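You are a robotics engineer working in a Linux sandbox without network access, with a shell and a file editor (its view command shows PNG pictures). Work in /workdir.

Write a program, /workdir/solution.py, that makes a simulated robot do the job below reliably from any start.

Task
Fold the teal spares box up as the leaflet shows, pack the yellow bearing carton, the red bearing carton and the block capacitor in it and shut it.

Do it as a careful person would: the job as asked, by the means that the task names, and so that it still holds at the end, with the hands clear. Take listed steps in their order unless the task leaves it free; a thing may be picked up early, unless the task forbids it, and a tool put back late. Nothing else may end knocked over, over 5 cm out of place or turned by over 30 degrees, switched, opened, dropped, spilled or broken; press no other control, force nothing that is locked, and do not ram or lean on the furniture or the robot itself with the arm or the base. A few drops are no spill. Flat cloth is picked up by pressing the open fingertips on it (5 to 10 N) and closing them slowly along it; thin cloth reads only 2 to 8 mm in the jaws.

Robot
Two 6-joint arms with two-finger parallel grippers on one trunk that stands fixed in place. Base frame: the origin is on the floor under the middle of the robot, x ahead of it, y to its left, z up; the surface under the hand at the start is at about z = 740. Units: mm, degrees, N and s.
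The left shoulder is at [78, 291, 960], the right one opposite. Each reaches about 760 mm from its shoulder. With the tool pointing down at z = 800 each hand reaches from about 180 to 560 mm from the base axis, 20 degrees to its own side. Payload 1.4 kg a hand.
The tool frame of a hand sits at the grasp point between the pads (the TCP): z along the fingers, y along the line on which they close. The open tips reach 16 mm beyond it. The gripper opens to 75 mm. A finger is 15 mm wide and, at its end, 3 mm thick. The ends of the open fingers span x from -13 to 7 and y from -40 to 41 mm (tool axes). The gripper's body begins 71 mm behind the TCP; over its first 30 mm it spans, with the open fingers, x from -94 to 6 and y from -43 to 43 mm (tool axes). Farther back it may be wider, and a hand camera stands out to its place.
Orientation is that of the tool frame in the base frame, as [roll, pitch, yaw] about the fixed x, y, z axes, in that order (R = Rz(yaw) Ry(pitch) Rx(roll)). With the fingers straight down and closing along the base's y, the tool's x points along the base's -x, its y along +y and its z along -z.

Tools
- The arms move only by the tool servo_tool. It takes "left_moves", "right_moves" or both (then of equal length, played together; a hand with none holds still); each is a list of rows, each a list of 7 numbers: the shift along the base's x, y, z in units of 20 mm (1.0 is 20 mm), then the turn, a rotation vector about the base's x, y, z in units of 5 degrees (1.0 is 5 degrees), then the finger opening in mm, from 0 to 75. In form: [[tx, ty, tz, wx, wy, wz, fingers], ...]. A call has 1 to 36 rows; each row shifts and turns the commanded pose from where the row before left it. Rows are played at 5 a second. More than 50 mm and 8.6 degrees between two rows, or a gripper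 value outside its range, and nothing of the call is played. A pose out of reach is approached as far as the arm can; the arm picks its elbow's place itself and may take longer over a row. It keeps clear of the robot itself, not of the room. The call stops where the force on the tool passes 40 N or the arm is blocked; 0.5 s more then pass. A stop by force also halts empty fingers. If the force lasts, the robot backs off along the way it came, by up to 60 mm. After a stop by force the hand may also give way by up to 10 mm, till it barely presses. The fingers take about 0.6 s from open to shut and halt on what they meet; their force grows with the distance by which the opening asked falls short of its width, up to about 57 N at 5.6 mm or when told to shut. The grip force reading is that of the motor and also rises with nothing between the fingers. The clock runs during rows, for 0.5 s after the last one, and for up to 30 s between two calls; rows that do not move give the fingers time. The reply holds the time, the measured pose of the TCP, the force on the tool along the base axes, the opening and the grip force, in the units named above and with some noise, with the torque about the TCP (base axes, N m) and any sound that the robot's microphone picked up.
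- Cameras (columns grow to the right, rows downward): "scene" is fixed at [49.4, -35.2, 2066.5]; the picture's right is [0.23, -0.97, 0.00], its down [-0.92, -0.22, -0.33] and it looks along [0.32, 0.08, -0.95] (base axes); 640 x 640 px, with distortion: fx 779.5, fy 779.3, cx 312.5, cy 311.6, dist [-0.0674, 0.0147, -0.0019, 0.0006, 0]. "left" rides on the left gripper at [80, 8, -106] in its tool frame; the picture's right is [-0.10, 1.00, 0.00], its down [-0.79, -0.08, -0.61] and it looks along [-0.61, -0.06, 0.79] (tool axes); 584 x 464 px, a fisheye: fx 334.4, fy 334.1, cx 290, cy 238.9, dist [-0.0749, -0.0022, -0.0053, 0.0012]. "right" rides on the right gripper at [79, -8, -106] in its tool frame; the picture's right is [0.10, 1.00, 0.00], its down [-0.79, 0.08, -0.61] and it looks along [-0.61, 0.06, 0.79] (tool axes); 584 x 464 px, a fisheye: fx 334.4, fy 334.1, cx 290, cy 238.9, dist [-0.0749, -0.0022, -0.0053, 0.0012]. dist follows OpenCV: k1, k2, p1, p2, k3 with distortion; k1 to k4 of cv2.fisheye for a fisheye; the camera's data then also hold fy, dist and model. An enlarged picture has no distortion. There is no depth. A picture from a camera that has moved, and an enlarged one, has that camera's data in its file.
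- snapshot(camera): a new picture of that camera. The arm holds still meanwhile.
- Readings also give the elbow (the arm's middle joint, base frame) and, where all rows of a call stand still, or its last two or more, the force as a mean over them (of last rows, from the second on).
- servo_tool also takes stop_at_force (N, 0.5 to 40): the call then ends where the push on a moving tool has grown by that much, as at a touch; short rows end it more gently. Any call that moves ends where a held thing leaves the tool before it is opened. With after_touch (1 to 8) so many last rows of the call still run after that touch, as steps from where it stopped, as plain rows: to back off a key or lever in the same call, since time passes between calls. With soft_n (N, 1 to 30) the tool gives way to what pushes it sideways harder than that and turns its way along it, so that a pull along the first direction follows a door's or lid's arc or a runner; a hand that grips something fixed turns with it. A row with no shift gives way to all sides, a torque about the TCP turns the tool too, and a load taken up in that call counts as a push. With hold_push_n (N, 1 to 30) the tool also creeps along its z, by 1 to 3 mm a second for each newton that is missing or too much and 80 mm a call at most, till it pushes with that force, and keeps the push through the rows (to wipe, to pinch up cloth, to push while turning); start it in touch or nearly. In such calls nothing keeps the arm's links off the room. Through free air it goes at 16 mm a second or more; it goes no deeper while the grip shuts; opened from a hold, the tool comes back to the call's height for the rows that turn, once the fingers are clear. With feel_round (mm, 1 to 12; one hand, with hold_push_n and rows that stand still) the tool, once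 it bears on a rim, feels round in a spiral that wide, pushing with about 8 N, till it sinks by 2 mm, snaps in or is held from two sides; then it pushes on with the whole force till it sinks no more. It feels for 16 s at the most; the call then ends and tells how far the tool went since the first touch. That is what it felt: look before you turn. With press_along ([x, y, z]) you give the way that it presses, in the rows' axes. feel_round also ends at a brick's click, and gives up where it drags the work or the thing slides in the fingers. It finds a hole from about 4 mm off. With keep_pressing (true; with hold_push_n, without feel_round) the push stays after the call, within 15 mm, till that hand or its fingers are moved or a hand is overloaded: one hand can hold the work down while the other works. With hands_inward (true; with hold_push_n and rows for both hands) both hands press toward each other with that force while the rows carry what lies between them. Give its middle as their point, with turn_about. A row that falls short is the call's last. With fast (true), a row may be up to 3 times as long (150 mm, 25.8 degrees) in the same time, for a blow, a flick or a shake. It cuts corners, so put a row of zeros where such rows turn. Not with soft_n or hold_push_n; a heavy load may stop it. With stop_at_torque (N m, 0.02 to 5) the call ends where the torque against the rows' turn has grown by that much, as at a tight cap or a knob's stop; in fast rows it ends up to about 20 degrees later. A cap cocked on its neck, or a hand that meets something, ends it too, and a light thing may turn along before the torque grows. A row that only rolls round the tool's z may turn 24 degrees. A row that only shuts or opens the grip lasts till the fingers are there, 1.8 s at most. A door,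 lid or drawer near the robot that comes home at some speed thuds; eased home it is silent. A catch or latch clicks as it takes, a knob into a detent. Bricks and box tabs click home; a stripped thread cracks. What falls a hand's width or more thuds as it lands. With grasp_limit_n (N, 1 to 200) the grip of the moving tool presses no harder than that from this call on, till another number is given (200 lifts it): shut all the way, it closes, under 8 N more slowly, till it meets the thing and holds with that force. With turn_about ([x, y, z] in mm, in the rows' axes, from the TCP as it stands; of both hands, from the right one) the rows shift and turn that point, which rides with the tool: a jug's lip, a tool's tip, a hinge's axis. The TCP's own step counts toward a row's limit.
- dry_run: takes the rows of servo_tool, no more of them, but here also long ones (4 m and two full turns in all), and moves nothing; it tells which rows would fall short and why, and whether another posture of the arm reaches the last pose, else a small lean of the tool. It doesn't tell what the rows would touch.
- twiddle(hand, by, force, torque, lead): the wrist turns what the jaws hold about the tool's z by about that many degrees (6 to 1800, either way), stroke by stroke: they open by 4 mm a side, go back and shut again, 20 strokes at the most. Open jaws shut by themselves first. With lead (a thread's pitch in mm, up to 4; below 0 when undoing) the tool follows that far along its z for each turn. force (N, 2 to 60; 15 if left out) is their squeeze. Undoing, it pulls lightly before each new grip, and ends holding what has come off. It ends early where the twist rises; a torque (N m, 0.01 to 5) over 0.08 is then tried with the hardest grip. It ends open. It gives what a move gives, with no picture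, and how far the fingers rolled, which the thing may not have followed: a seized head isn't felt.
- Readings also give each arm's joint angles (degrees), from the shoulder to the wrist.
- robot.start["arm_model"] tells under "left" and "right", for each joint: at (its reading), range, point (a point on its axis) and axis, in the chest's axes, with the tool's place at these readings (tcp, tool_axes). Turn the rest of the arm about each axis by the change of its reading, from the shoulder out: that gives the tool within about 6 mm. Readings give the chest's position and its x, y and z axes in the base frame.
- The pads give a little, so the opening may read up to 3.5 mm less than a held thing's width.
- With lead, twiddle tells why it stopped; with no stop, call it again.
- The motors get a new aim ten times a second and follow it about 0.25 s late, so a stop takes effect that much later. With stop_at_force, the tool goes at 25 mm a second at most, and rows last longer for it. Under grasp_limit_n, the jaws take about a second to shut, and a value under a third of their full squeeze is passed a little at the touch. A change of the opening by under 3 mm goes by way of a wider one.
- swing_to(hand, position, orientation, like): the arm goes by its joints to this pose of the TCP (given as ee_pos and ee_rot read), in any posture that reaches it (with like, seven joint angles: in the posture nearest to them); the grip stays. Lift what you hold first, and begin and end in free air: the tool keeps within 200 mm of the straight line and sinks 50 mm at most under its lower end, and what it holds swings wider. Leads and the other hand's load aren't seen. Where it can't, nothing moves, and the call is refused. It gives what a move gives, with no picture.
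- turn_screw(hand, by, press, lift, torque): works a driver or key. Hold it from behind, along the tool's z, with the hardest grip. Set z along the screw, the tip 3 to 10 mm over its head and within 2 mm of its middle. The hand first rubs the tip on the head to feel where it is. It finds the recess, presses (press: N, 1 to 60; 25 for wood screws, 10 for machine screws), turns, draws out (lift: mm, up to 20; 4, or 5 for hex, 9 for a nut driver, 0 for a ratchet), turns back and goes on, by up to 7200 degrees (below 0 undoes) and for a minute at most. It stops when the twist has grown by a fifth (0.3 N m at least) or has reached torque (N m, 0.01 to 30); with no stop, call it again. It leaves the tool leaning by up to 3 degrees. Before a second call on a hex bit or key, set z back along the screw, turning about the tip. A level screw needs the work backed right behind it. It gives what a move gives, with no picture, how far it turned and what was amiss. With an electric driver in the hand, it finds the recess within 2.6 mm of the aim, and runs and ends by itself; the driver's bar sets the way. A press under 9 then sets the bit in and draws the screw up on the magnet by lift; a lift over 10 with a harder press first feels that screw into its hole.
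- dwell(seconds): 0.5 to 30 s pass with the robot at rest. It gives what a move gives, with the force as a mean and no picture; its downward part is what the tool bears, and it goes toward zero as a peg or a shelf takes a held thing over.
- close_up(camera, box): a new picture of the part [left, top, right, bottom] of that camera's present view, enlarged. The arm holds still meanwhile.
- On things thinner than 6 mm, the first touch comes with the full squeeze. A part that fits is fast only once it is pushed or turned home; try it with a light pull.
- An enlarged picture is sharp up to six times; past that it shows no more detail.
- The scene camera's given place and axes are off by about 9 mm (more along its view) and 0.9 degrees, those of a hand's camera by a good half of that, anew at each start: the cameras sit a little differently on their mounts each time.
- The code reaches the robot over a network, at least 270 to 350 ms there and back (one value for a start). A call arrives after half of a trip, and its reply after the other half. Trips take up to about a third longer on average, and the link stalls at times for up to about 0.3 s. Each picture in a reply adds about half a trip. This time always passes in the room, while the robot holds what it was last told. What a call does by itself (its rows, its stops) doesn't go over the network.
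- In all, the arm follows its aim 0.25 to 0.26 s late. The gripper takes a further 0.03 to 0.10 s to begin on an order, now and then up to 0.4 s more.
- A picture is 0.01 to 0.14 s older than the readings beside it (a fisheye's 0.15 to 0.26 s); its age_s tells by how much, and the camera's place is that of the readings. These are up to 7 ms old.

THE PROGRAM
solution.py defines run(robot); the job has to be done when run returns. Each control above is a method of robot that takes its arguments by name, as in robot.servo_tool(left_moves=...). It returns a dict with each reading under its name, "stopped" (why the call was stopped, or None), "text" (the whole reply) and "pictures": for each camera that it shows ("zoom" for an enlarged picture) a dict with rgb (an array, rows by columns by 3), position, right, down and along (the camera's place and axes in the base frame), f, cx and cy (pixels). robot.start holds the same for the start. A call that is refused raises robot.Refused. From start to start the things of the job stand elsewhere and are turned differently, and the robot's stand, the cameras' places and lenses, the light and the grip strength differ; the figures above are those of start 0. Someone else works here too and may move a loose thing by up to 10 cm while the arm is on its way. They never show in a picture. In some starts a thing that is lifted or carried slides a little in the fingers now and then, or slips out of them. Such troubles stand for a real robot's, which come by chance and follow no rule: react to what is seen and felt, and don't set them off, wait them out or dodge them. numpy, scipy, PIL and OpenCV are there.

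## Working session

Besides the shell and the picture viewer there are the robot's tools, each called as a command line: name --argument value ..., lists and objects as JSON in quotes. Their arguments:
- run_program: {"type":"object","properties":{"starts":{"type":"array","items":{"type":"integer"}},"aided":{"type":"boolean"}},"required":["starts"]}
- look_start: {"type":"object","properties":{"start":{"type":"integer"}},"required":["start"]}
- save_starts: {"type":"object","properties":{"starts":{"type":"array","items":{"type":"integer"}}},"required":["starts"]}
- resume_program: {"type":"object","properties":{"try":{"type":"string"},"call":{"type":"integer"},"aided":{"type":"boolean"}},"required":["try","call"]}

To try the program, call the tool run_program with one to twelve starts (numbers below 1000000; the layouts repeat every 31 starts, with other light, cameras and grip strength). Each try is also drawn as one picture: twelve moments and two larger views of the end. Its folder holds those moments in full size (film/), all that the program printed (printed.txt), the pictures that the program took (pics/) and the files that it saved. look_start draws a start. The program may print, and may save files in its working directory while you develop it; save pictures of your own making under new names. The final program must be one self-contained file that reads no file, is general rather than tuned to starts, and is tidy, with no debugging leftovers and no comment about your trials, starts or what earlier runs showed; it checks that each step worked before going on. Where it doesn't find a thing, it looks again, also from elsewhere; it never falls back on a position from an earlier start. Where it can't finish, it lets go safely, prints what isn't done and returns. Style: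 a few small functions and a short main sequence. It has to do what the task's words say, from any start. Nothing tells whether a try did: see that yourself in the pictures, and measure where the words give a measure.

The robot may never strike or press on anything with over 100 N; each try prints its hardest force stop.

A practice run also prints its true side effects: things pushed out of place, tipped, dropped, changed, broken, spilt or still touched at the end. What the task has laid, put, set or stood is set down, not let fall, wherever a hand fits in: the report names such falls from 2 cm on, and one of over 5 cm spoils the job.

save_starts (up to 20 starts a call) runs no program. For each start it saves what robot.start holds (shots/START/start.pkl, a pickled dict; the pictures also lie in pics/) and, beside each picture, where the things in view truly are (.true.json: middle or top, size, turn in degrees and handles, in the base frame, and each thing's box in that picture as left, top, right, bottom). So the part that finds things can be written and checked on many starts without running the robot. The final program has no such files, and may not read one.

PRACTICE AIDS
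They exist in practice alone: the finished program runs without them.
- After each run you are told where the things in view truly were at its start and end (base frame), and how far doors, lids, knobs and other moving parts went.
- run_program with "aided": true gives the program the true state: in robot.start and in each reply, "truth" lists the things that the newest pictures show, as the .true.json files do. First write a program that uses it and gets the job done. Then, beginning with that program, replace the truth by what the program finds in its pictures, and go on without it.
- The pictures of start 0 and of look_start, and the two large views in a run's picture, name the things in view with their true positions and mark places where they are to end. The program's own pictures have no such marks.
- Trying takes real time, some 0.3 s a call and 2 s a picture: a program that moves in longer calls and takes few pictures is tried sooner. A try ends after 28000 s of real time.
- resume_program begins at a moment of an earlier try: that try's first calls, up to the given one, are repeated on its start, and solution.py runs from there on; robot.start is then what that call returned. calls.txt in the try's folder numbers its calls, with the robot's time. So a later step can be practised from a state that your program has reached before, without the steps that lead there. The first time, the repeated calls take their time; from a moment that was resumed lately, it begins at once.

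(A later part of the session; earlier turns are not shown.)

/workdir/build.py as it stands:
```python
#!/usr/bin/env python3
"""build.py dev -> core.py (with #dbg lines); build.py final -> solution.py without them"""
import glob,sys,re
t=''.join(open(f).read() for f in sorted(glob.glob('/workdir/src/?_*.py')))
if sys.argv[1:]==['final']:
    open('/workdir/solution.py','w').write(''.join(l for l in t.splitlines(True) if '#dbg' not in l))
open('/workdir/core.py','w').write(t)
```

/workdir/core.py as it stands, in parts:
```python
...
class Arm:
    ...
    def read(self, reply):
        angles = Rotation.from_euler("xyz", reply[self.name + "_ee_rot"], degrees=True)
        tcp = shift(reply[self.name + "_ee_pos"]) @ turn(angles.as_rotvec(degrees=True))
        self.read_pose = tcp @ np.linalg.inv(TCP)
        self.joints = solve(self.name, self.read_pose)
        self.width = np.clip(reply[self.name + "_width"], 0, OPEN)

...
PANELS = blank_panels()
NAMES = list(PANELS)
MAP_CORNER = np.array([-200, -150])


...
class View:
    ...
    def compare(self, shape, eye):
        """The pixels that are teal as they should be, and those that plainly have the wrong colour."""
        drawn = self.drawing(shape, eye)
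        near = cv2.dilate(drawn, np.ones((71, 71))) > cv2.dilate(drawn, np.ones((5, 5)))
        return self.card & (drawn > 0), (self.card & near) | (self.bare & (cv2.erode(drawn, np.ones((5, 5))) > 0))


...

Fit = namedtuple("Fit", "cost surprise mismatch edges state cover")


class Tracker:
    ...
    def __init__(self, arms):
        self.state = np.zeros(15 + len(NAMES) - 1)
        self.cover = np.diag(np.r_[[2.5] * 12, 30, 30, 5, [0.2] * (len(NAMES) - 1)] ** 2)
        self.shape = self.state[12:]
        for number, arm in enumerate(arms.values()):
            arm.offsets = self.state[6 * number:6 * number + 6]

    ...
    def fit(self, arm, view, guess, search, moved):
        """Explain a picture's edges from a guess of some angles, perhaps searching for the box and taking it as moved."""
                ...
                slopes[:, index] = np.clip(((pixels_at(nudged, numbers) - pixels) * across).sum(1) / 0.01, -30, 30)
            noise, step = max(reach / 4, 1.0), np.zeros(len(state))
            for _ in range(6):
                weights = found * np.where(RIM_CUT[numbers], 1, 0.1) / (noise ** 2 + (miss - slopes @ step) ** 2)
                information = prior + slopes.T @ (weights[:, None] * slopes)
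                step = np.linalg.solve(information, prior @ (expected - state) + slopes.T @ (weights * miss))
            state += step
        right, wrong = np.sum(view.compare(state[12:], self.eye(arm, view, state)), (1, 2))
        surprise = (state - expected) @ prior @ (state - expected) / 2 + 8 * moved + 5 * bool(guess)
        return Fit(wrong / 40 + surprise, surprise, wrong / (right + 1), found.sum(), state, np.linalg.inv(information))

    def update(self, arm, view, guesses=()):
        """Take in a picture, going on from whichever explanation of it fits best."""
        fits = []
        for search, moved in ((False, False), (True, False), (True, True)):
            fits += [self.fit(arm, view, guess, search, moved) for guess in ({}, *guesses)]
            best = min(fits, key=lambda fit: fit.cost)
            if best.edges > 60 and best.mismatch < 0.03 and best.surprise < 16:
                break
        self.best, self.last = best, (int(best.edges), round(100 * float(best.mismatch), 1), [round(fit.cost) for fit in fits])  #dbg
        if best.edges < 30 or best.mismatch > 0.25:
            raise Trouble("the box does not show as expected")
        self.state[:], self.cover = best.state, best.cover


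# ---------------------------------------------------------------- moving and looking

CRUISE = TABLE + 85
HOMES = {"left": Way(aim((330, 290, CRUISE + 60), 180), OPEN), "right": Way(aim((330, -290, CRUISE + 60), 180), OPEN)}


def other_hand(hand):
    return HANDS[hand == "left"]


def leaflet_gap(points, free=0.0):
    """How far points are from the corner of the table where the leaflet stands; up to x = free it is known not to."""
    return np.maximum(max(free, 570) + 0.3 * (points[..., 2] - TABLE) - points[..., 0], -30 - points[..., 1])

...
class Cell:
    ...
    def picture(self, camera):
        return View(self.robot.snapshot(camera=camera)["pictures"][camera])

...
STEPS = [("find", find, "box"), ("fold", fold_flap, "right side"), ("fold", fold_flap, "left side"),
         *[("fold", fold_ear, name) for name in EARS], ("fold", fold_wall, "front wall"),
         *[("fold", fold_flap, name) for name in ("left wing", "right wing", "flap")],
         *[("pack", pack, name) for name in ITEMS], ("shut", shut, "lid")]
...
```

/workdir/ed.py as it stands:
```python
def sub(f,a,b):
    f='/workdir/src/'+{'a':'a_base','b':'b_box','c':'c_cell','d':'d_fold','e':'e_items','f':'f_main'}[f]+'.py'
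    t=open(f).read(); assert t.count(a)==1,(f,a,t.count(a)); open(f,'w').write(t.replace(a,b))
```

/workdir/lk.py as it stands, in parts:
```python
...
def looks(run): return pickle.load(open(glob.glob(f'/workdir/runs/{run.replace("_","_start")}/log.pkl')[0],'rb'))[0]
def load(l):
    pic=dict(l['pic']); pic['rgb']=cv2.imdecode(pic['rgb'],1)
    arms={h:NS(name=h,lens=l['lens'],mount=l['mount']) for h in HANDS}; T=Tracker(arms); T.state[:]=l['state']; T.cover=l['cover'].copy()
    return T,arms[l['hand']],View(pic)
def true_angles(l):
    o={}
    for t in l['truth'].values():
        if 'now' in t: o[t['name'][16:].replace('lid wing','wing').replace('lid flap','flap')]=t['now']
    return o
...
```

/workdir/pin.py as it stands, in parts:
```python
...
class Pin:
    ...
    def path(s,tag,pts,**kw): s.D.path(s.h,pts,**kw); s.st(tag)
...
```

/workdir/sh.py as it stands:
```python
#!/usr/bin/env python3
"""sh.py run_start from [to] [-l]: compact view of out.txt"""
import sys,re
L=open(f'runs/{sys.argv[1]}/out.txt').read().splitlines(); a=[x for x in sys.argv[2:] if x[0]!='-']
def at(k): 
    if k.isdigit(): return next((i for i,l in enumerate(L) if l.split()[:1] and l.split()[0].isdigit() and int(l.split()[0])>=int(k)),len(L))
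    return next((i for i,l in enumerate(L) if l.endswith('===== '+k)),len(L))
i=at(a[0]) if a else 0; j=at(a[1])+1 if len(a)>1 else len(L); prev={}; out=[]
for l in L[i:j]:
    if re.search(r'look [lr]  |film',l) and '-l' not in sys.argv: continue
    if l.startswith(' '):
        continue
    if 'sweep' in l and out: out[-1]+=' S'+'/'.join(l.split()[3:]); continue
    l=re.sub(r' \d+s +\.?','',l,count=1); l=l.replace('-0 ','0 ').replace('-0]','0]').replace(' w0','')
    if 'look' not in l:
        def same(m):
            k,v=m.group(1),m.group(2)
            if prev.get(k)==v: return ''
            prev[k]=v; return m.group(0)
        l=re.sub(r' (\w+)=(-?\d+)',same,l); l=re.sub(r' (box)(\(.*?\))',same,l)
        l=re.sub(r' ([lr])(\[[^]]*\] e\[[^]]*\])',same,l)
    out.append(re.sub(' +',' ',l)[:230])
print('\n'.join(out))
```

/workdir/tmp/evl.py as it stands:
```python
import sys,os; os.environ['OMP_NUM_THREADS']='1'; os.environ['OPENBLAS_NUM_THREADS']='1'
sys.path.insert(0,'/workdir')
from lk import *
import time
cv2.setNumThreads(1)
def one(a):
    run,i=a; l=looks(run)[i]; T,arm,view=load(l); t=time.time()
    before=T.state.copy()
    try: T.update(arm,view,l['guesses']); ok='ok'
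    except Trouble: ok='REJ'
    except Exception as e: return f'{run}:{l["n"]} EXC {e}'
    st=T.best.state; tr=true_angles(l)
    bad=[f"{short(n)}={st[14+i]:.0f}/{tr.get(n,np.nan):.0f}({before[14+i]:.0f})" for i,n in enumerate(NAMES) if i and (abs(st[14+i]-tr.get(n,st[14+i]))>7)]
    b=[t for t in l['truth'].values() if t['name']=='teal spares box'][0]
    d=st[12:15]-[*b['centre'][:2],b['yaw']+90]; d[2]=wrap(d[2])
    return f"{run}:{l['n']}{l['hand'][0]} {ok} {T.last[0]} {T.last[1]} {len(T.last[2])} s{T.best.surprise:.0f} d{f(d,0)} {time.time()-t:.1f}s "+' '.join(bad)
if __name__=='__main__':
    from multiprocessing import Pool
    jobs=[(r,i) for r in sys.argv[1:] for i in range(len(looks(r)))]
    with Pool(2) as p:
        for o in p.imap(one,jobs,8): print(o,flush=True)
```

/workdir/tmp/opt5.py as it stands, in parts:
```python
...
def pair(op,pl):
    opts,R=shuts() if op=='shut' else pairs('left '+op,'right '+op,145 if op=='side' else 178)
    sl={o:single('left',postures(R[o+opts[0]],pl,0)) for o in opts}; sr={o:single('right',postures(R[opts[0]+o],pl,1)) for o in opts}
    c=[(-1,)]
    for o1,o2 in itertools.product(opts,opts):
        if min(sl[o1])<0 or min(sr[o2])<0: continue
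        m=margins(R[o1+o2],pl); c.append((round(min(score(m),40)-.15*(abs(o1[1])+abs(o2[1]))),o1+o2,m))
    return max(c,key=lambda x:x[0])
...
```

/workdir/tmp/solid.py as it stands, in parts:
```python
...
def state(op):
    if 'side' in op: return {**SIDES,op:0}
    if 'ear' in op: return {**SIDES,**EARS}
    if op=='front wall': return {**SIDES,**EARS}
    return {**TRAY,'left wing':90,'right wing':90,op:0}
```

```bash
cd /workdir; ./sh.py 039_start70 305 338 | cut -c1-170; echo; ./sh.py 039_start85 254 299 | cut -c1-170
```

```text
305 l[-172 -4 3] e[3 -4 0] F[4 0 -1] r[41 -3 5] e[2 -3 3] F[-2 0 -22] box(340,43,0,-81,t0) iw=13 rbe=92 lbe=88 rs=86 ls=87 rfe=89 lfe=92 
306 l[-166 -4 23] e[3 -4 1] F[4 0 1] F[-2 0 -22] iw=24 wt=6 fw=4  S12/13/1.0
307 l[-156 -4 42] e[4 -4 0] F[4 0 1] r[41 -3 6] e[2 -3 3] F[-2 0 -22] iw=29 wt=10 fw=12  S25/26/0.9
308 l[-142 -4 59] e[3 -4 0] F[3 0 1] r[41 -3 5] e[2 -3 3] F[-1 0 -22] iw=30 wt=11 fw=24  S38/40/0.9
309 l[-132 -4 72] e[0 -4 1] w13 F[2 0 2] r[42 -4 4] e[3 -4 1] F[-1 0 -22] fw=37  S52/53/0.8
310 l[-118 -3 78] e[1 -3 3] w27 F[2 0 1] r[42 -4 5] e[3 -4 2] F[-1 0 -22] iw=31 wt=12 fw=52  S65/66/0.8
311 l[-99 -2 77] e[3 -2 3] w42 F[2 0 1] F[-1 0 -22] iw=26 wt=8 fw=74  S78/80/0.8
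312 l[-85 -1 73] e[4 -1 2] w45 F[2 0 0] r[42 -4 4] e[3 -4 2] F[-1 0 -22] iw=24 wt=7 fw=87  S86/86/0.8
313 l[-77 -1 70] e[9 -1 2] w45 F[4 0 -2] r[41 -3 6] e[2 -4 3] F[-2 0 -22] iw=28 wt=11 fw=91 rfe=91  S18/37/1.0
314 l[-65 0 58] e[6 0 -4] w45 F[4 0 -6] F[-2 0 -22] wt=35 iw=37 rfe=92  S55/69/0.8
315 l[-62 0 44] e[-3 0 -5] w45 F[0 0 -6] r[42 -4 5] e[3 -5 2] F[0 0 -22] wt=64 rfe=95  S87/92/0.8
316 l[-61 -1 36] e[-6 -1 -4] w42 F[-2 0 -5] r[41 -2 6] e[2 -3 4] F[1 0 -22] wt=89 iw=35 fw=88 lfe=91 rfe=91 rs=89 ls=89  S110/125/0.8
317 l[-67 -1 26] e[-5 -1 -2] w35 F[-4 0 -3] r[42 -3 6] e[2 -4 3] F[2 0 -22] wt=93 iw=62 lfe=90 rfe=90  S143/150/0.8
318 l[-64 0 22] e[3 0 -3] w30 F[-3 0 -5] r[42 -4 5] e[2 -5 3] F[2 0 -22] iw=65 fw=89 wt=95 rs=90 ls=90 
319 l[-69 -1 24] e[1 -1 0] w14 F[0 0 -4] r[42 -3 6] e[2 -4 3] F[0 0 -22] iw=111 fw=90 wt=68 rs=89 
320 l[-70 1 30] e[3 1 6] w16 F[0 0 -7] r[41 -3 6] e[2 -3 4] F[0 0 -22] box(342,44,3,-82,t2) iw=107 wt=73 bw=2 
321 l[-70 0 69] e[0 0 -2] w40 r[42 -3 6] e[2 -3 3] F[0 0 -22] box(342,43,0,-82,t0) wt=70 iw=108 ls=89 
322 r[41 -6 64] e[-1 -3 -1] iw=62 wt=51 fw=52 lfe=89 rfe=88 rs=86 ls=87 
323look l 136 7 [28 29 32 42 78 110 28 29 32 57 80 94 34 2 4 -25 54 87] [362.0 36.7 -82.2] off [-0.2 1.2 -2.5 -2.8 -0.2 -4.4] fw=52 wt=61 iw=51 ls=88 lfe=90 lbe=88 rs=86 
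323AGAIN
324 l[-181 -1 61] e[2 -1 -3] r[40 -2 65] e[0 -2 1] 
325look r 196 0 [194] [362.4 37.5 -82.4] off [-1.3 -0.4 -0.2 -1.8 1.3 0.3] fw=51 wt=59 iw=54 ls=88 lfe=91 lbe=88 rs=86 rfe=90 rbe=92
326 r[41 -2 11] e[1 -2 0] 
327 r[43 -4 4] e[3 -4 2] F[0 0 -22] 
328look l 158 0 [157] [363.0 37.7 -82.4] off [-0.2 1.0 -2.4 -2.8 -0.2 -4.2] fw=51 wt=59 iw=54 ls=88 lfe=91 lbe=88 rs=87 rfe=90 rbe=92
329 l[-124 1 39] e[3 1 -3] r[42 -3 6] e[2 -2 3] F[0 0 -22] box(342,44,0,-82,t0) 
330 l[-105 2 55] e[14 2 6] w10 F[3 0 3] r[41 -4 5] e[1 -3 3] F[-2 0 -22]  S12/31/1.0
331 l[-85 3 50] e[11 3 2] w45 F[3 0 1] r[42 -5 4] e[2 -4 2] F[-1 0 -22]  S43/48/0.8
332 l[-72 4 68] e[15 4 0] w45 F[4 0 -2] r[41 -3 5] e[1 -3 3] F[-2 0 -22]  S18/46/1.0
333 l[-70 5 56] e[-2 5 -4] w45 F[3 0 -7] r[42 -4 5] e[2 -3 3] F[-1 0 -22] iw=58 wt=61 fw=46 lfe=88 rfe=85 rs=88  S64/64/0.8
334 l[-76 5 49] e[-16 5 -4] w46 F[1 0 -6] r[41 -4 6] e[1 -3 3] F[0 0 -22] iw=56 wt=67 fw=35 lfe=84 rfe=84 rs=89 ls=89  S82/60/0.8
335 l[-82 5 35] e[-20 5 -19] w45 F[2 0 -10] r[42 -5 5] e[2 -4 2] F[-1 0 -22] iw=71 wt=73 fw=18 lfe=90 rfe=90 rs=88  S78/150/1.2
335TROUBLE a finger slipped off a panel (np.int64(158), np.int64(0), [157])
337 l[-82 7 82] e[0 2 -3] w57 r[43 -8 84] e[1 -3 -1] w12 box(341,42,1,-82,t0) iw=62 wt=52 fw=29 rbe=88 rs=86 ls=87 
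338look l 198 2 [102 98 105 125 176 93 102 98 105 125 176 92 95 90 99 117 169 84] [362.4 37.2 -82.5] off [-0.0 1.0 -2.3 -2.8 -0.4 -4.2] fw=29 wt=62 iw=52 ls=87 lfe=90 lbe

254 l[-172 -4 3] e[4 -4 1] F[4 0 -1] r[36 0 7] e[-4 -1 4] F[-2 0 -22] box(367,41,0,-83,t0) iw=12 rbe=92 lbe=88 rs=85 ls=86 lfe=92 rfe=88 
255 l[-166 -3 23] e[2 -3 1] F[4 0 1] r[37 0 6] e[-4 -1 4] F[-2 0 -22] iw=20 wt=6 fw=5  S12/13/1.0
256 l[-156 -3 42] e[3 -3 0] F[4 0 1] F[-2 0 -22] iw=25 wt=10 fw=13  S25/26/0.9
257 l[-144 -3 59] e[2 -3 1] F[3 0 1] r[37 -1 6] e[-3 -2 3] F[-1 0 -22] iw=28 wt=11 fw=23  S38/39/0.9
258 l[-134 -3 71] e[-1 -3 2] w11 F[2 0 2] F[-1 0 -22] iw=29 wt=12 fw=34  S51/51/0.8
259 l[-123 -3 77] e[-2 -3 2] w25 F[2 0 1] F[-1 0 -22] fw=48  S63/62/0.8
260 l[-106 -2 79] e[2 -2 4] w37 F[2 0 1] F[-1 0 -22] iw=25 wt=10 fw=67  S74/75/0.8
261 l[-87 -1 73] e[2 -1 1] w45 F[2 0 0] r[37 0 6] e[-4 -2 4] F[-1 0 -22] iw=21 wt=8 fw=86 rfe=89  S86/86/0.8
262 l[-81 1 70] e[6 1 2] w45 F[4 0 -2] r[37 0 6] e[-4 -2 3] F[-2 0 -22] iw=22 wt=9 rbe=91 fw=91 rfe=91  S18/29/1.0
263 l[-71 1 63] e[4 1 -1] w45 F[5 0 -5] r[36 1 6] e[-4 -1 4] F[-2 0 -22] wt=23 iw=33 lfe=94 rfe=93  S47/55/0.8
264 l[-65 1 53] e[-1 1 -3] w45 F[2 0 -7] r[37 0 6] e[-4 -1 4] F[-1 0 -22] wt=49 iw=34 rfe=94 ls=85  S73/76/0.8
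265 l[-63 1 46] e[-6 1 -1] w45 F[-1 0 -6] r[37 -1 6] e[-3 -2 3] F[0 0 -22] wt=66 lfe=96 rfe=96 rs=86 ls=86  S94/90/0.8
266 l[-62 0 41] e[-7 0 0] w42 F[-2 0 -5] r[39 0 5] e[-2 -2 3] F[1 0 -22] wt=81 iw=35 lfe=94 rfe=94 rs=88 ls=88  S108/111/0.9
267 l[-61 -2 31] e[-3 -2 -2] w43 F[-3 0 -4] r[38 1 6] e[-2 -1 3] F[2 0 -22] wt=95 iw=38 fw=88 lfe=90 rfe=90 rs=90 ls=90  S129/137/0.8
268 l[-66 -1 28] e[-2 -1 2] w35 F[-4 0 -2] r[38 0 6] e[-2 -2 3] F[2 0 -22] wt=97 iw=56  S150/150/0.8
269 l[-64 -1 23] e[3 -1 -3] w30 F[-3 0 -5] r[38 0 6] e[-3 -1 3] F[2 0 -22] iw=62 fw=89 wt=96 
270 l[-68 -1 24] e[2 -1 1] w14 F[0 0 -4] r[37 0 6] e[-4 -2 3] F[0 0 -22] iw=111 fw=90 wt=69 
271 l[-68 -1 27] e[4 -1 3] w17 F[0 0 -7] r[37 0 6] e[-4 -1 4] F[0 0 -22] box(368,41,2,-83,t1) iw=106 wt=74 
272 l[-73 0 70] e[-2 0 -1] w39 r[37 0 6] e[-3 -1 3] F[0 0 -22] box(368,41,0,-83,t0) wt=76 iw=102 rs=89 ls=89 
273 r[35 -1 65] e[-2 -2 1] box(368,43,0,-83,t0) wt=77 
274look l 113 2 [108 13 14 19 32 96] [360.9 47.6 -82.5] off [0.7 0.9 -0.8 3.9 -2.3 -0.0] fw=88 wt=90 iw=90 ls=89 lfe=90 lbe=88 rs=90 rfe=90 rbe=92
274AGAIN
275 l[-62 0 76] e[-1 0 0] w50 r[38 -2 65] e[-2 -2 0] 
276look r 191 1 [188] [361.8 48.3 -82.8] off [0.9 -0.4 0.5 0.6 0.3 1.0] fw=88 wt=90 iw=90 ls=89 lfe=90 lbe=88 rs=89 rfe=90 rbe=91
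277 r[38 -2 12] e[-2 -2 0] 
278 r[39 -4 5] e[-1 -4 2] F[0 0 -22] 
279look l 107 2 [104] [361.1 47.6 -82.7] off [0.8 0.7 -0.8 3.9 -2.4 0.1] fw=88 wt=90 iw=90 ls=89 lfe=90 lbe=88 rs=90 rfe=90 rbe=92
280 l[-62 -1 24] e[0 -1 -2] w50 r[38 -3 5] e[-1 -4 2] F[0 0 -22] 
281 l[-71 1 21] e[-4 1 -5] w30 F[-3 0 -5] r[37 -2 6] e[-3 -2 4] F[2 0 -22] iw=101 wt=78 ls=88 
282 l[-72 0 20] e[-2 0 -4] w15 F[0 0 -4] r[36 -2 6] e[-3 -3 3] F[0 0 -22] iw=103 ls=89 
283 l[-71 2 30] e[2 2 6] w15 F[0 0 -7] r[36 -1 8] e[-4 -2 6] F[0 0 -22] box(370,43,6,-84,t4) bw=4 
284 l[-72 0 70] e[-1 0 -2] w40 r[36 -2 6] e[-3 -2 3] F[0 0 -22] box(370,42,0,-84,t0) iw=101 ls=91 
285 r[34 -2 65] e[-2 -1 0] box(370,43,0,-84,t0) 
286look l 114 3 [103 4 4 9 23 97] [362.7 48.9 -83.6] off [0.6 0.8 -0.7 3.9 -2.3 -0.0] fw=88 wt=90 iw=90 ls=90 lfe=90 lbe=88 rs=89 rfe=90 rbe=92
286AGAIN
287 l[-62 1 77] e[0 1 0] w50 r[38 0 65] e[-2 0 1] 
288look r 184 1 [182] [363.3 49.3 -83.9] off [1.0 -0.5 0.5 0.7 0.2 0.9] fw=88 wt=90 iw=90 ls=90 lfe=90 lbe=88 rs=88 rfe=90 rbe=91
289 r[40 0 11] e[0 0 0] 
290 r[40 -2 5] e[0 -2 2] F[0 0 -22] 
291look l 106 3 [102] [362.8 48.8 -83.9] off [0.8 0.7 -0.7 4.0 -2.4 0.0] fw=88 wt=90 iw=90 ls=91 lfe=90 lbe=88 rs=88 rfe=90 rbe=92
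292 l[-62 -2 24] e[0 -2 -1] w50 r[39 -1 5] e[0 -2 3] F[0 0 -22] box(370,44,0,-84,t0) ls=90 
293 l[-70 1 22] e[-2 1 -4] w30 F[-3 0 -5] r[39 -1 5] e[0 -1 3] F[2 0 -22] iw=100 wt=79 ls=89 
294 l[-72 1 21] e[-2 1 -3] w15 F[0 0 -4] r[39 -2 5] e[-1 -2 2] F[0 0 -22] box(370,43,0,-85,t0) iw=101 wt=80 heard: click, click
295 l[-70 3 29] e[2 3 6] w16 F[0 0 -7] r[37 1 8] e[-2 0 5] F[0 0 -22] box(372,44,5,-86,t4) 
296 l[-71 2 29] e[-1 2 -43] w40 r[28 8 14] e[-11 8 12] w14 F[0 0 -22] box(371,43,0,-86,t0) iw=99 stopped in row 2 (right hand): the force on the tool passed its limit at 
296TROUBLE a move was stopped: stopped in row 2 (right hand): the force on the tool passed its limit at 40 N (the readings are from after the stop); the commanded pose is
298 l[-71 4 83] e[1 2 -2] w52 r[42 -4 78] e[10 -8 -7] w26 box(370,40,0,-85,t0) rbe=88 
299look l 102 3 [95] [363.5 48.0 -84.5] off [0.9 0.9 -0.7 4.1 -2.4 -0.0] fw=88 wt=90 iw=90 ls=90 lfe=90 lbe=89 rs=88 rfe=90 rbe=91
```

```bash
cd /workdir; ./sh.py 039_start75 394 421 | cut -c1-190; echo; ./sh.py 039_start85 443 470 | cut -c1-190
```

```text
394spot block capacitor right 84.1 [364.6 55.6 12.0] [366 54 753 13 0]
394===== block_capacitor
395 r[282 1 74] e[0 1 2] w40 l[-68 2 76] e[0 2 -1] w40 box(360,87,0,-80,t0) wt=82 iw=97 fw=90 lf=65 lfe=90 rfe=90 ls=90 rs=90 rlw=96 llw=97 
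396look l 156 13 [136] [359.8 83.7 -81.9] off [-1.2 0.1 -1.1 0.2 -2.3 0.8] fw=88 wt=90 iw=90 flap=100 ls=89 lfe=82 lbe=88 lw=96 rs=89 rfe=80 rbe=88 rw=96
397 l[-67 2 26] e[1 2 -1] w40 
398 l[-68 3 26] e[0 3 -1] w9 F[0 0 -4] box(361,85,1,-80,t0) iw=98 wt=83 ls=89 llw=96 
399look r 278 11 [260] [360.9 80.7 -81.5] off [-1.5 -0.3 0.3 2.7 -0.6 1.2] fw=87 wt=90 iw=90 flap=100 ls=88 lfe=81 lbe=88 lw=96 rs=89 rfe=79 rbe=88 rw=96
400 r[261 1 20] e[0 1 1] w40 l[-71 3 26] e[1 3 -1] w9 F[0 0 -4] 
401 r[259 0 19] e[-1 0 0] w3 l[-70 3 26] e[1 3 -1] w9 F[0 0 -4] box(362,85,1,-80,t0) lf=70 
402 r[208 0 136] e[-1 0 1] w3 F[0 0 2] w9 F[0 0 -4] box(361,85,1,-80,t0) lf=66 lid=12 
403 r[250 1 69] e[0 1 2] w3 w9 F[0 0 -4] box(362,85,1,-80,t0) lf=69 lid=2 
404 r[254 1 113] e[0 1 1] w44 w8 F[0 0 -4] lf=65 
405 r[233 1 36] e[0 1 1] w69 w8 F[0 0 -4] 
406 r[202 0 63] e[-1 0 2] w70 F[-4 0 0] l[-69 2 26] e[2 3 -1] w8 F[2 0 -4] box(362,85,0,-80,t0) lid=3  S10/11/1.0
407 r[187 0 95] e[-1 0 2] w70 F[-3 0 0] l[-69 3 26] e[2 3 -1] w8 F[1 0 -4] lid=8  S21/22/0.9
408 r[167 0 123] e[-2 0 2] w70 F[-2 0 0] l[-70 3 26] e[2 3 -1] w8 F[1 0 -4] box(362,85,1,-80,t0) lid=11  S32/33/0.9
409 r[142 0 146] e[-2 0 1] w70 F[-1 0 1] w8 F[1 0 -4]  S43/44/0.8
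410 r[115 0 165] e[0 0 0] w70 F[-1 0 1] l[-70 3 26] e[1 3 -1] w8 F[1 0 -4] box(362,86,1,-80,t0)  S54/54/0.8
411 r[84 1 178] e[-1 1 1] w70 F[-1 0 0] w8 F[1 0 -4]  S64/64/0.8
412 r[54 1 183] e[-1 1 0] w70 F[-1 0 0] w8 F[1 0 -4]  S74/74/0.8
413 r[32 1 185] e[-1 1 1] w70 F[-1 0 0] w8 F[1 0 -4] lid=10  S81/81/0.8
414 r[-2 1 171] e[1 1 -1] w70 F[-1 0 -1] w8 F[1 0 -4] lid=25 
415 l[-187 4 59] e[-3 4 -6] w8 box(345,198,8,-81,t1) wt=84 iw=96 lid=11 
416 r[-58 1 122] e[6 1 12] w70 F[0 0 -2] box(344,204,4,-81,t2) wt=81 iw=98 lf=64 bw=76 
417TROUBLE the box does not show as expected (np.int64(17), np.int64(103), [-130, -130, -96])
419 l[-191 7 84] e[-1 3 -1] w21 r[-55 3 126] e[2 2 4] w75 box(344,205,0,-82,t0) lid=12 wt=83 iw=96 fw=89 bw=71 rbe=90 
421look l 133 14 [-132 -54 -61 -60 -69 -133 -131 -54 -61 -60 -160 -135 -72 -41 -6 -47 94 -26] [347.5 202.0 -83.4] off [-1.4 -0.0 -1.3 0.1 -2.1 0.6] fw=89 wt=90 iw=90 bw=66 lid=19 flap=100 ls

443spot block capacitor right 85.3 [356.4 49.0 6.0] [367 35 753 11 0]
443===== block_capacitor
444 r[281 -1 71] e[0 -1 -1] w40 l[-69 0 76] e[-1 0 -2] w40 box(363,76,0,-83,t0) wt=80 iw=99 fw=90 lf=64 lfe=90 rfe=90 ls=89 rs=89 rlw=97 llw=94 
445look l 138 5 [126] [353.1 84.7 -82.9] off [1.0 0.3 -0.4 4.2 -2.8 0.2] fw=88 wt=90 iw=90 flap=94 ls=89 lfe=90 lbe=89 lw=94 rs=89 rfe=90 rbe=88 rw=96
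446 l[-68 -1 25] e[1 -1 -1] w40 
447 l[-68 0 25] e[0 0 -2] w9 F[0 0 -4] box(365,76,1,-82,t0) iw=100 rlw=96 
448look r 278 22 [244 244 246] [360.2 81.6 -81.0] off [0.7 -0.6 0.4 0.6 -0.1 0.8] fw=88 wt=90 iw=90 flap=94 ls=89 lfe=90 lbe=88 lw=94 rs=89 rfe=88 rbe=88 rw=96
449 r[260 -1 17] e[0 -1 -1] w40 l[-73 -4 25] e[-1 0 -1] w9 F[0 0 -4] 
450 r[258 -1 17] e[-3 -1 -1] w2 w9 F[0 0 -4] lf=69 
451 r[208 -2 133] e[-1 -2 -1] w2 F[0 0 2] l[-72 -3 25] e[0 1 -1] w9 F[0 0 -4] box(365,76,1,-82,t1) lf=67 lid=12 
452 r[249 -1 66] e[-1 -1 -1] w2 l[-72 -3 25] e[0 1 -2] w8 F[0 0 -4] box(366,75,0,-82,t0) lf=69 lid=2 
453 r[254 0 111] e[0 0 -1] w44 w9 F[0 0 -4] lf=64 
454 r[233 -1 34] e[0 -1 -1] w70 w9 F[0 0 -4] 
455 r[201 -2 61] e[-1 -2 0] w71 F[-4 0 0] w9 F[2 0 -4] box(366,75,0,-83,t0) lid=4  S10/10/1.0
456 r[189 -2 90] e[-2 -2 0] w70 F[-3 0 0] w9 F[2 0 -4] lid=8  S20/20/1.0
457 r[171 -2 116] e[-1 -2 0] w70 F[-2 0 0] w9 F[1 0 -4] box(366,75,1,-83,t0) lid=12  S30/30/0.9
458 r[150 -2 139] e[-1 -2 -1] w70 F[-2 0 1] w9 F[1 0 -4] lid=13  S40/40/0.9
459 r[124 -2 158] e[-2 -2 0] w70 F[-1 0 1] w9 F[1 0 -4] lid=12  S50/50/0.9
460 r[96 -1 172] e[-1 -1 0] w70 F[-1 0 1] w9 F[1 0 -4]  S60/60/0.8
461 r[65 0 181] e[-2 0 0] w70 F[-1 0 0] w9 F[1 0 -4] lid=11  S70/71/0.8
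462 r[31 -1 184] e[-2 -1 -1] w70 F[-1 0 0] w9 F[1 0 -4] lid=10  S81/81/0.8
463 r[-3 -1 170] e[0 -1 -2] w70 F[-1 0 -1] l[-73 -3 25] e[-1 1 -2] w9 F[1 0 -4] box(365,76,1,-83,t0) lid=25 
464 l[-185 -2 63] e[0 -2 -1] box(363,89,0,-84,t0) lid=18 iw=99 bw=90 rbe=90 
465 r[-64 1 110] e[-1 1 -1] w70 F[0 0 -2] lid=70 
466TROUBLE the box does not show as expected (np.int64(65), np.int64(56), [4, 4, -34])
468 l[-187 -3 83] e[0 0 -2] w12 r[-64 1 110] e[0 0 0] w75 
470look l 209 2 [160 -61 -73 -66 -70 134 157 -61 -70 -66 -70 56 196 91 83 85 82 194] [351.5 100.9 -83.3] off [1.0 0.4 -0.4 4.1 -2.9 0.2] fw=89 wt=90 iw=90 bw=91 lid=70 flap=93 ls=88 lfe=90 l
```

```bash
cd /workdir; ./sh.py 039_start85 476 536 | cut -c1-170; ls runs/038*; 
```

```text
476look l 145 8 [-9 49 81 110 113 73 -8 49 104 110 113 73 -33 -73 116 122 125 -20] [353.9 92.1 -84.6] off [1.0 0.3 -0.5 4.0 -2.9 0.2] fw=89 wt=90 iw=90 bw=47 lid=41 flap=
476AGAIN
477 r[280 -1 69] e[-1 -1 -3] w40 l[-68 0 77] e[0 0 -1] w40 box(362,83,0,-85,t0) wt=80 iw=99 fw=90 lfe=90 rfe=90 ls=89 rs=89 lbe=88 rbe=88 llw=94 bw=48 
478look l 123 2 [120] [354.5 91.6 -84.6] off [1.0 0.3 -0.5 3.9 -2.9 0.2] fw=88 wt=89 iw=90 bw=46 lid=41 flap=93 ls=88 lfe=90 lbe=89 lw=93 rs=89 rfe=88 rbe=88 rw=96
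479 l[-68 0 26] e[0 0 -1] w40 lid=39 
480 l[-68 1 25] e[0 1 -1] w9 F[0 0 -4] box(364,82,0,-85,t0) iw=100 bw=46 lid=38 
481look r 138 31 [104 104 98] [356.2 89.7 -84.0] off [0.8 -0.7 0.6 0.5 -0.1 0.7] fw=88 wt=89 iw=90 bw=45 lid=40 flap=93 ls=88 lfe=90 lbe=89 lw=93 rs=88 rfe=86 rbe=88 rw=9
482 r[260 0 17] e[-1 0 -2] w40 l[-70 2 25] e[1 2 -1] w9 F[0 0 -4] 
483 r[260 -2 15] e[0 -2 -3] l[-69 1 25] e[1 2 -1] w9 F[0 0 -4] 
484 r[208 2 137] e[-1 2 2] F[0 0 2] w9 F[0 0 -4] lf=64 rlw=96 
485 r[251 1 66] e[0 1 -1] w9 F[0 0 -4] 
486 r[254 0 111] e[0 0 -1] w44 l[-70 1 25] e[1 2 -1] w8 F[0 0 -4] 
487 r[233 -1 32] e[0 -1 -2] w70 w8 F[0 0 -4] 
488 r[189 -1 67] e[-14 -1 6] w70 F[-4 0 0] l[-68 1 25] e[2 1 -1] w8 F[2 0 -4]  S10/13/1.0
489 r[176 -1 103] e[-10 -1 4] w70 F[-3 0 0] l[-68 1 25] e[2 2 -1] w8 F[1 0 -4]  S23/26/0.9
490 r[153 1 134] e[-7 1 3] w70 F[-2 0 0] l[-69 1 26] e[2 2 -1] w8 F[1 0 -4]  S36/38/0.8
491 r[125 1 157] e[-6 1 3] w70 F[-1 0 1] l[-69 1 25] e[2 2 -1] w8 F[1 0 -4] box(364,82,1,-85,t0) lid=41  S48/50/0.8
492 r[91 0 175] e[-6 0 3] w70 F[-1 0 1] w8 F[1 0 -4] box(364,82,0,-85,t0)  S60/62/0.8
493 r[56 -1 184] e[-5 -1 2] w70 F[-1 0 0] w8 F[1 0 -4]  S72/74/0.8
494 r[28 -1 186] e[-5 -1 2] w70 F[-1 0 0] w8 F[1 0 -4] lid=45  S81/81/0.8
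495 r[-9 -2 170] e[-5 -2 -2] w70 F[-1 0 -1] l[-68 1 25] e[2 1 -1] w8 F[1 0 -4] lid=53 
496 l[-183 -2 63] e[1 -2 -2] box(362,89,0,-86,t0) lid=52 iw=99 bw=70 
497 r[-65 -2 108] e[-2 -2 -3] w70 F[0 0 -2] lid=73 rlw=95 llw=93 
498look r 129 25 [88 89 94] [353.8 97.2 -84.8] off [0.9 -0.4 0.7 0.5 -0.2 0.8] fw=88 wt=89 iw=90 bw=89 lid=74 flap=93 ls=88 lfe=90 lbe=89 lw=93 rs=89 rfe=86 rbe=88 rw=96
499 r[17 -5 67] e[-1 -5 -7] F[0 0 -3] box(362,88,0,-86,t0) lid=82 bw=88 rbe=90 lbe=90 lf=62 
500 r[53 -4 63] e[-5 -4 -5] w72 F[-1 0 -3] box(362,90,0,-86,t0) lid=81 bw=87 lf=61 
501 r[50 -6 51] e[1 -6 -7] w62 F[-1 0 -3] bw=86 lid=80 rbe=89 lbe=89 
502 l[-77 0 85] e[0 0 -2] 
503look l 174 2 [169] [354.2 97.4 -84.8] off [0.9 0.3 -0.3 3.9 -2.8 -0.2] fw=89 wt=89 iw=90 bw=89 lid=78 flap=93 ls=88 lfe=84 lbe=89 lw=93 rs=89 rfe=84 rbe=88 rw=96
504 l[-64 1 78] e[0 1 -2] r[51 -6 51] e[1 -6 -7] w62 F[-1 0 -3] 
504steer [0.1 -0.6 2.3] [-1.4 5.7 6.7]
505 l[-64 0 79] e[0 1 -3] r[51 -4 55] e[3 -9 -10] w62 F[-1 0 -3] lid=79 
505steer [0.2 0.1 0.7] [-1.6 3.3 3.1]
506 l[-64 0 80] e[0 0 -3] r[51 -3 56] e[5 -11 -12] w62 F[-1 0 -3] 
506steer [-0.3 0.1 -0.2] [-1.7 2.4 1.9]
507 l[-64 0 81] e[0 0 -2] r[50 -1 56] e[6 -12 -14] w62 F[-1 0 -3] 
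507steer [-0.0 0.1 -0.5] [-1.3 1.0 1.8]
508 l[-64 0 80] e[0 1 -2] r[51 -1 57] e[7 -13 -15] w62 F[-1 0 -3] 
508steer [-0.1 -0.2 -0.2] [-1.4 0.5 1.2]
509 l[-64 0 80] e[0 0 -2] w62 F[-1 0 -3] 
509steer [0.0 -0.1 -0.5] [-1.4 0.4 1.2]
510 l[-64 0 81] e[0 1 -1] w62 F[-1 0 -3] lid=78 
510steer [-0.2 -0.4 -1.0] [-1.4 0.4 1.1]
511 l[-60 1 80] e[-1 2 0] F[5 0 -1] r[49 -2 57] e[6 -14 -14] w62 F[-6 0 -3] box(363,90,0,-86,t0) lf=77 
511steer [1.4 -1.4 -2.2] [0.3 1.4 0.8]
512 l[-60 1 79] e[-2 3 1] F[5 0 -1] r[49 -2 57] e[6 -15 -15] w62 F[-6 0 -3] 
512steer [1.0 -1.5 -1.6] [0.0 1.2 1.1]
513 l[-60 1 79] e[-3 5 3] F[5 0 -1] r[49 -2 57] e[6 -16 -17] w62 F[-6 0 -3] lf=76 
513steer [0.8 -1.5 -1.6] [-0.1 1.2 1.1]
514 l[-59 1 75] e[-1 6 21] F[5 0 -1] r[49 0 59] e[7 -16 -11] w62 F[-6 0 -3] box(363,89,0,-86,t0) lf=74 lid=79 fw=89 
514high 18.3
515 l[-59 1 77] e[-5 6 4] F[6 0 -1] r[50 1 61] e[7 -15 -14] w62 F[-8 0 -3] box(363,88,0,-86,t0) fw=90 
515steer [2.3 -1.4 -0.7] [-1.4 -1.6 -2.8]
516 l[-58 1 77] e[-7 7 5] F[6 0 -1] r[50 1 59] e[8 -13 -13] w62 F[-8 0 -3] 
516steer [1.9 -1.5 -0.7] [-1.2 -1.7 -0.9]
517 l[-58 1 77] e[-9 9 5] F[6 0 -1] r[50 1 58] e[10 -11 -13] w62 F[-8 0 -3] 
517steer [1.6 -1.3 -0.2] [-1.4 -1.7 -0.2]
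518 l[-58 1 75] e[-7 10 23] F[6 0 0] r[49 1 59] e[10 -10 -8] w62 F[-7 0 -3] fw=89 
518high 18.4
519 l[-58 1 77] e[-12 10 5] F[6 0 0] r[51 2 59] e[11 -8 -12] w62 F[-8 0 -3] fw=90 
519steer [3.5 -1.2 -0.6] [-1.7 -2.8 -0.8]
520 l[-57 1 77] e[-15 11 6] F[6 0 0] r[51 2 59] e[13 -6 -11] w62 F[-8 0 -3] 
520steer [2.5 -1.0 -0.8] [-1.5 -2.6 -0.9]
521 l[-56 1 77] e[-17 12 6] F[6 0 0] r[50 2 57] e[14 -3 -12] w62 F[-8 0 -3] box(363,87,0,-86,t0) 
521steer [2.1 -0.9 -0.3] [-1.4 -2.5 0.7]
522 l[-54 1 75] e[-14 12 25] F[6 0 1] r[51 1 60] e[17 -2 -6] w62 F[-7 0 -3] box(362,86,0,-86,t0) fw=89 
522high 18.4
523 l[-54 0 77] e[-19 12 7] F[6 0 0] r[53 1 58] e[18 -1 -12] w63 F[-8 0 -3] box(362,85,0,-86,t0) fw=90 
523steer [1.8 -0.1 -0.5] [-3.5 -1.9 0.6]
524 l[-53 0 76] e[-20 12 7] F[6 0 0] r[52 1 58] e[21 0 -13] w63 F[-8 0 -3] 
524steer [1.4 -0.1 -0.4] [-3.2 -1.8 0.5]
525 l[-53 0 76] e[-22 12 8] F[6 0 0] r[52 1 57] e[24 1 -14] w63 F[-8 0 -3] 
525steer [1.4 -0.1 -0.4] [-3.1 -1.1 1.3]
526 l[-53 0 74] e[-20 12 26] F[6 0 1] r[52 0 61] e[27 2 -7] w62 F[-7 0 -3] box(362,84,0,-86,t0) fw=89 
526high 18.1
527 l[-65 -4 60] e[-1 -4 3] r[53 -1 53] e[4 -1 -1] w62 F[-1 0 -3] box(361,84,0,-86,t0) lf=56 bw=88 lid=84 fw=90 
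528 l[-42 2 84] e[1 2 -2] 
529 l[-41 0 67] e[1 0 -2] r[50 -1 50] e[2 -1 0] w62 F[0 0 -2] lf=50 bw=90 lid=83 rbe=91 lbe=91 
530 l[-42 1 61] e[1 1 -1] F[0 0 -2] r[50 -2 50] e[2 -1 1] w62 F[0 0 -2] lf=32 lid=86 
531 l[-42 1 58] e[1 1 2] F[0 0 -2] r[51 -1 50] e[2 -1 3] w62 F[0 0 -2] lf=20 lid=87 lbe=90 
532 r[50 -1 105] e[-1 0 -2] w62 
533 l[-40 1 116] e[2 0 -1] lf=43 lid=68 bw=84 rbe=89 lbe=89 
535look l 141 5 [123 -24 18 16 -2 100] [352.9 96.2 -85.1] off [1.2 0.5 0.1 3.8 -3.2 -0.2] fw=90 wt=89 iw=90 bw=88 lid=92 flap=87 ls=86 lfe=85 lbe=87 lw=93 rs=90 rfe=85 rb
535===== lid
535ALL DONE
calls.txt
ck_crease.pkl
ck_tuck.pkl
film
film.png
log.pkl
out.txt
pics
printed.txt
solution.py
```

```bash
cd /workdir; cat ed.py; cp -r src tmp/src_ctx11; cat > tmp/e1.py <<'E'
import sys; sys.path.insert(0,'/workdir')
from ed import sub
sub('b','''Fit = namedtuple("Fit", "cost surprise mismatch edges state cover")
''','''def likely_angles(name):
    """The shapes that a panel, with those that are worked along with it, may be left in."""
    if name == "front wall":
        strips = [(0, 0, 0), (3, 3, 14), (15, 8, 20), (35, 10, 22), (25, 52, 62), (50, 30, 30), (52, 52, 62), (89, 80, 100)]
        return [dict(zip(STRIP, angles)) for angles in strips]
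    if name == "lid":
        lids = [(0, 0), (14, 3), (30, 10), (47, 12), (47, 38), (50, 55), (66, 12), (68, 55), (85, 66), (87, 80), (89, 91)]
        return [{"back wall": wall, name: lid} for wall, lid in lids]
    return [{name: angle} for angle in (0, 14, 32, 50, 68, 86, 102) if name in PANELS]


Fit = namedtuple("Fit", "cost surprise mismatch edges guess state cover")
''')
sub('b','''NAMES = list(PANELS)
''','''NAMES = list(PANELS)
STRIP = ("front wall", "wall top", "inner wall")
''')
sub('b','''        self.shape = self.state[12:]
''','''        self.shape = self.state[12:]
        self.guesses = []
''')
sub('b','''8 * moved + 5 * bool(guess)
        return Fit(wrong / 40 + surprise, surprise, wrong / (right + 1), found.sum(), state, np.linalg.inv(information))

    def update(self, arm, view, guesses=()):
        """Take in a picture, going on from whichever explanation of it fits best."""
        fits = []
        for search, moved in ((False, False), (True, False), (True, True)):
            fits += [self.fit(arm, view, guess, search, moved) for guess in ({}, *guesses)]
''','''8 * moved
        return Fit(wrong / 40 + surprise + 8 * len(guess) ** 0.5, surprise, wrong / (right + 1), found.sum(), guess, state,
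                   np.linalg.inv(information))

    def rivals(self, arm, view, state):
        """The guesses that would best mend what a state leaves unexplained in a picture."""
        eye = self.eye(arm, view, state)
        wrong, gains = view.compare(state[12:], eye)[1], []
        for guess in self.guesses if wrong.sum() > 250 else []:
            shape = [*state[12:15], *(guess.get(name, angle) for name, angle in zip(NAMES[1:], state[15:]))]
            other = view.compare(shape, eye)[1]
            gains.append(((wrong > other).sum() - 0.3 * (other > wrong).sum(), guess))
        return [guess for gain, guess in sorted(gains, key=lambda pair: -pair[0])[:3] if gain > 120]

    def explain(self, arm, view, *how):
        """Fit a picture as expected, then with other angles for as long as that helps."""
        best = self.fit(arm, view, {}, *how)
        for _ in range(3):
            fits = [self.fit(arm, view, {**best.guess, **guess}, *how) for guess in self.rivals(arm, view, best.state)]
            if all(fit.cost > best.cost - 1 for fit in fits):
                break
            best = min(fits, key=lambda fit: fit.cost)
        return best

    def update(self, arm, view):
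        """Take in a picture, going on from whichever explanation of it fits best."""
        fits = []
        for search, moved in ((False, False), (True, False), (True, True)):
            fits.append(self.explain(arm, view, search, moved))
''')
sub('b','''[round(fit.cost) for fit in fits])''','''[round(fit.cost) for fit in fits] + list(best.guess.values()))''')
E
python3 tmp/e1.py; ./build.py
python3 - <<'E'
import re
t=open('/workdir/lk.py').read()
t=t.replace("T.cover=l['cover'].copy()\n","T.cover=l['cover'].copy(); T.guesses=l.get('likely') or old_guesses(l)\n").replace("T.update(arm,view,l['guesses'])","T.update(arm,view)")
t=t.replace("def load(l):","""def old_guesses(l):
    tr=true_angles(l); names=[n for _,_,n in STEPS]; last=1
    for i,n in enumerate(names):
        if n in NAMES and (abs(tr.get(n,0))>14 or l['state'][14+NAMES.index(n)]>14 or (n=='lid' and tr.get('back wall',0)>10) or (n=='front wall' and tr.get('inner wall',0)>5)): last=i
    return [g for n in names[:last+1] for g in likely_angles(n)]
def load(l):""")
open('/workdir/lk.py','w').write(t)
t=open('/workdir/tmp/evl.py').read().replace("T.update(arm,view,l['guesses'])","T.update(arm,view)").replace(">7)]",">(13 if n in ('wall top','inner wall') else 7))]").replace("{len(T.last[2])}","{T.last[2]}")
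open('/workdir/tmp/evl.py','w').write(t)
E
(time python3 tmp/evl.py 039_62 039_75 039_85 039_84 039_70 039_87 > tmp/evl.txt) > tmp/evl.time 2>&1 &
./sh.py 039_start80 | cut -c1-200 | head -40; ls runs/039_start80/pics | head -40; ./sh.py 039_start87 1 48 | cut -c1-200
```

```text
def sub(f,a,b):
    f='/workdir/src/'+{'a':'a_base','b':'b_box','c':'c_cell','d':'d_fold','e':'e_items','f':'f_main'}[f]+'.py'
    t=open(f).read(); assert t.count(a)==1,(f,a,t.count(a)); open(f,'w').write(t.replace(a,b))
0first yellow bearing carton 94.8 [464.3 176.7 162.0] [475 174 748 159 0]
0first red bearing carton 91.9 [582.6 110.4 9.0] [595 101 748 10 0]
0first block capacitor 58.2 [766.0 -240.4 6.0] [723 -255 750 32 0]
3 l[-2 0 54] e[-2 0 -1] w75 r[267 33 144] e[2 1 -1] w75 box(343,-24,0,-104,t0) 
4mount left [0.8 1.4 -2.4] (0, 0)
5look l 151 0 [151] [346.1 -22.3 -101.5] off [-0.1 0.1 -0.1 -0.2 -1.3 -0.1] 
6 r[0 -1 56] e[0 -1 1] w75 l[-305 -75 145] e[-2 3 0] w75 
9 r[0 0 55] e[0 0 0] w75 l[-283 -68 145] e[-2 3 0] w75 
12 r[-28 1 56] e[2 1 1] w75 w75 
15 r[29 0 55] e[-1 0 0] w75 w75 
18 r[0 27 55] e[0 2 0] w75 l[-273 -91 145] e[-2 3 0] w75 
21 r[0 -24 55] e[0 1 0] w75 l[-286 -73 145] e[-2 3 0] w75 
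24 r[190 -2 54] e[0 -2 -1] w75 l[-274 -87 145] e[-2 3 0] w75 
26GAVE UP box the fingers were not seen against the blank
000_left.json
000_left.png
000_right.json
000_right.png
000_scene.json
000_scene.png
005_zoom.json
005_zoom.png
006_left.json
006_left.png
008_zoom.json
008_zoom.png
010_right.json
010_right.png
012_zoom.json
012_zoom.png
013_right.json
013_right.png
016_zoom.json
016_zoom.png
017_right.json
017_right.png
019_zoom.json
019_zoom.png
020_right.json
020_right.png
023_zoom.json
023_zoom.png
024_right.json
024_right.png
026_zoom.json
026_zoom.png
027_right.json
027_right.png
030_zoom.json
030_zoom.png
031_right.json
031_right.png
3 l[0 0 55] e[0 0 0] w75 r[40 -329 145] e[-1 -1 0] w75 box(415,31,0,-20,t0) 
4mount left [-6.2 -2.3 6.4] (0, 0)
5look l 146 0 [146] [421.3 26.3 -21.0] off [-0.3 -0.1 -0.3 -1.2 -0.5 -0.1] 
6 r[0 1 55] e[0 1 0] w75 l[-182 216 145] e[-2 2 0] w75 
7mount right [-8.9 3.9 18.8] (0, 0)
8look r 128 0 [126] [430.9 38.4 -20.8] off [0.6 0.1 -0.7 -3.7 -0.2 -1.4] 
8===== box
8move yellow bearing carton left 40 85.9 [540.0 330.0 747.5]
9 l[94 201 69] e[-1 1 -1] w75 r[21 -346 145] e[-1 -3 0] w75 
10spot yellow bearing carton left 95.8 [616.9 207.2 129.0] [606 188 748 129 0]
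11 l[114 224 70] e[-1 0 0] w75 w75 
12spot yellow bearing carton left 95.1 [617.1 210.4 129.0] [606 188 748 129 0]
13 l[112 227 34] e[-1 0 1] w75 
14 l[112 226 7] e[-1 -1 0] w75 
15 l[112 227 6] e[-1 0 -2] w39 
16 l[55 269 30] e[56 -42 -2] w6 stopped in row 7 (left hand): the held thing left the tool; the commanded pose is now the measured one 
16TROUBLE a move was stopped: stopped in row 7 (left hand): the held thing left the tool; the commanded pose is now the measured one (np.int64(128), np.int64(0), [126])
18 l[55 269 83] e[0 0 -2] w18 r[20 -346 145] e[-1 -1 0] w75 
19spot yellow bearing carton left 97.4 [599.1 222.3 33.0] [590 202 748 124 0]
19AGAIN
19move yellow bearing carton left 40 88.5 [540.0 330.0 747.5]
22 l[92 230 69] e[0 -1 -1] w75 r[22 -343 145] e[0 0 0] w75 
23spot yellow bearing carton left 96.1 [601.3 222.1 123.0] [590 202 748 124 0]
24 l[93 231 33] e[-1 -1 0] w75 
25 l[93 230 8] e[-1 -2 0] w75 
26 l[93 231 6] e[-1 -1 -1] w40 
27 l[-4 309 29] e[-3 -2 -3] w40 
28 l[-5 309 23] e[-3 -3 -2] w40 
29 l[-3 310 6] e[-2 -1 -2] w40 F[0 0 -3] 
30 l[-2 310 69] e[-1 -1 -1] w52 
31 w75 r[22 -342 145] e[0 1 0] w75 
32spot yellow bearing carton left 97.2 [539.0 331.3 3.0] [528 313 748 94 0]
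32slide [430.9 38.4 -20.8] [390.0 -60.0 -49.8] 15 15 (-150, 0) (92, -100)
33 l[-151 -1 42] e[-1 -1 0] r[91 -98 43] e[-1 2 0] 
34look l 145 1 [141] [430.4 38.6 -19.0] off [1.7 -0.7 0.3 -1.7 -0.5 -0.0] 
35look r 111 3 [107] [430.8 37.8 -19.0] off [0.7 -0.2 -0.4 -3.9 -0.8 -3.2] 
36 l[-151 1 11] e[0 0 -1] r[91 -99 11] e[-1 1 -1] 
37 l[-150 1 5] e[0 1 2] F[0 0 -14] r[92 -99 7] e[0 1 4] F[0 0 -14] box(415,31,1,-20,t0) 
38 l[-135 -5 6] e[15 -5 4] F[0 0 -14] r[97 -100 4] e[5 0 1] F[0 0 -14] box(384,-66,1,-47,t0) 
39 l[-134 -6 41] e[0 -1 -1] r[100 -101 42] e[3 0 -1] 
40look l 171 1 [169] [401.6 -59.8 -45.4] off [1.6 -0.3 -0.0 -1.7 -0.5 -0.1] 
41 r[1 -93 60] e[1 -1 -1] w75 l[-301 194 143] e[-1 0 -2] w75 
42look r 147 15 [130] [403.1 -58.8 -45.4] off [0.7 -0.1 -1.1 -3.7 -0.6 -3.2] 
43 r[0 -93 9] e[0 -1 -1] w75 
44 r[1 -91 4] e[1 1 2] w75 F[0 0 -18] box(384,-66,0,-47,t0) 
44felt [1.6 -0.3 2.2] [0.3 -0.4 0.1]
45 r[1 -92 4] e[0 -1 1] w75 F[0 0 -23] 
46 r[-2 -87 6] e[-4 1 3] w72 F[0 1 -23] stopped in row 1 (right hand): the force on the tool passed its limit at 40 N (the readings are from after the stop); the commanded pose is now the me 
46TROUBLE a move was stopped: stopped in row 1 (right hand): the force on the tool passed its limit at 40 N (the readings are from after the stop); the commanded pose is now the measured one (np.int64
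48 l[-301 194 144] e[-1 0 1] w75 r[0 -95 83] e[3 -4 -2] w75 
```

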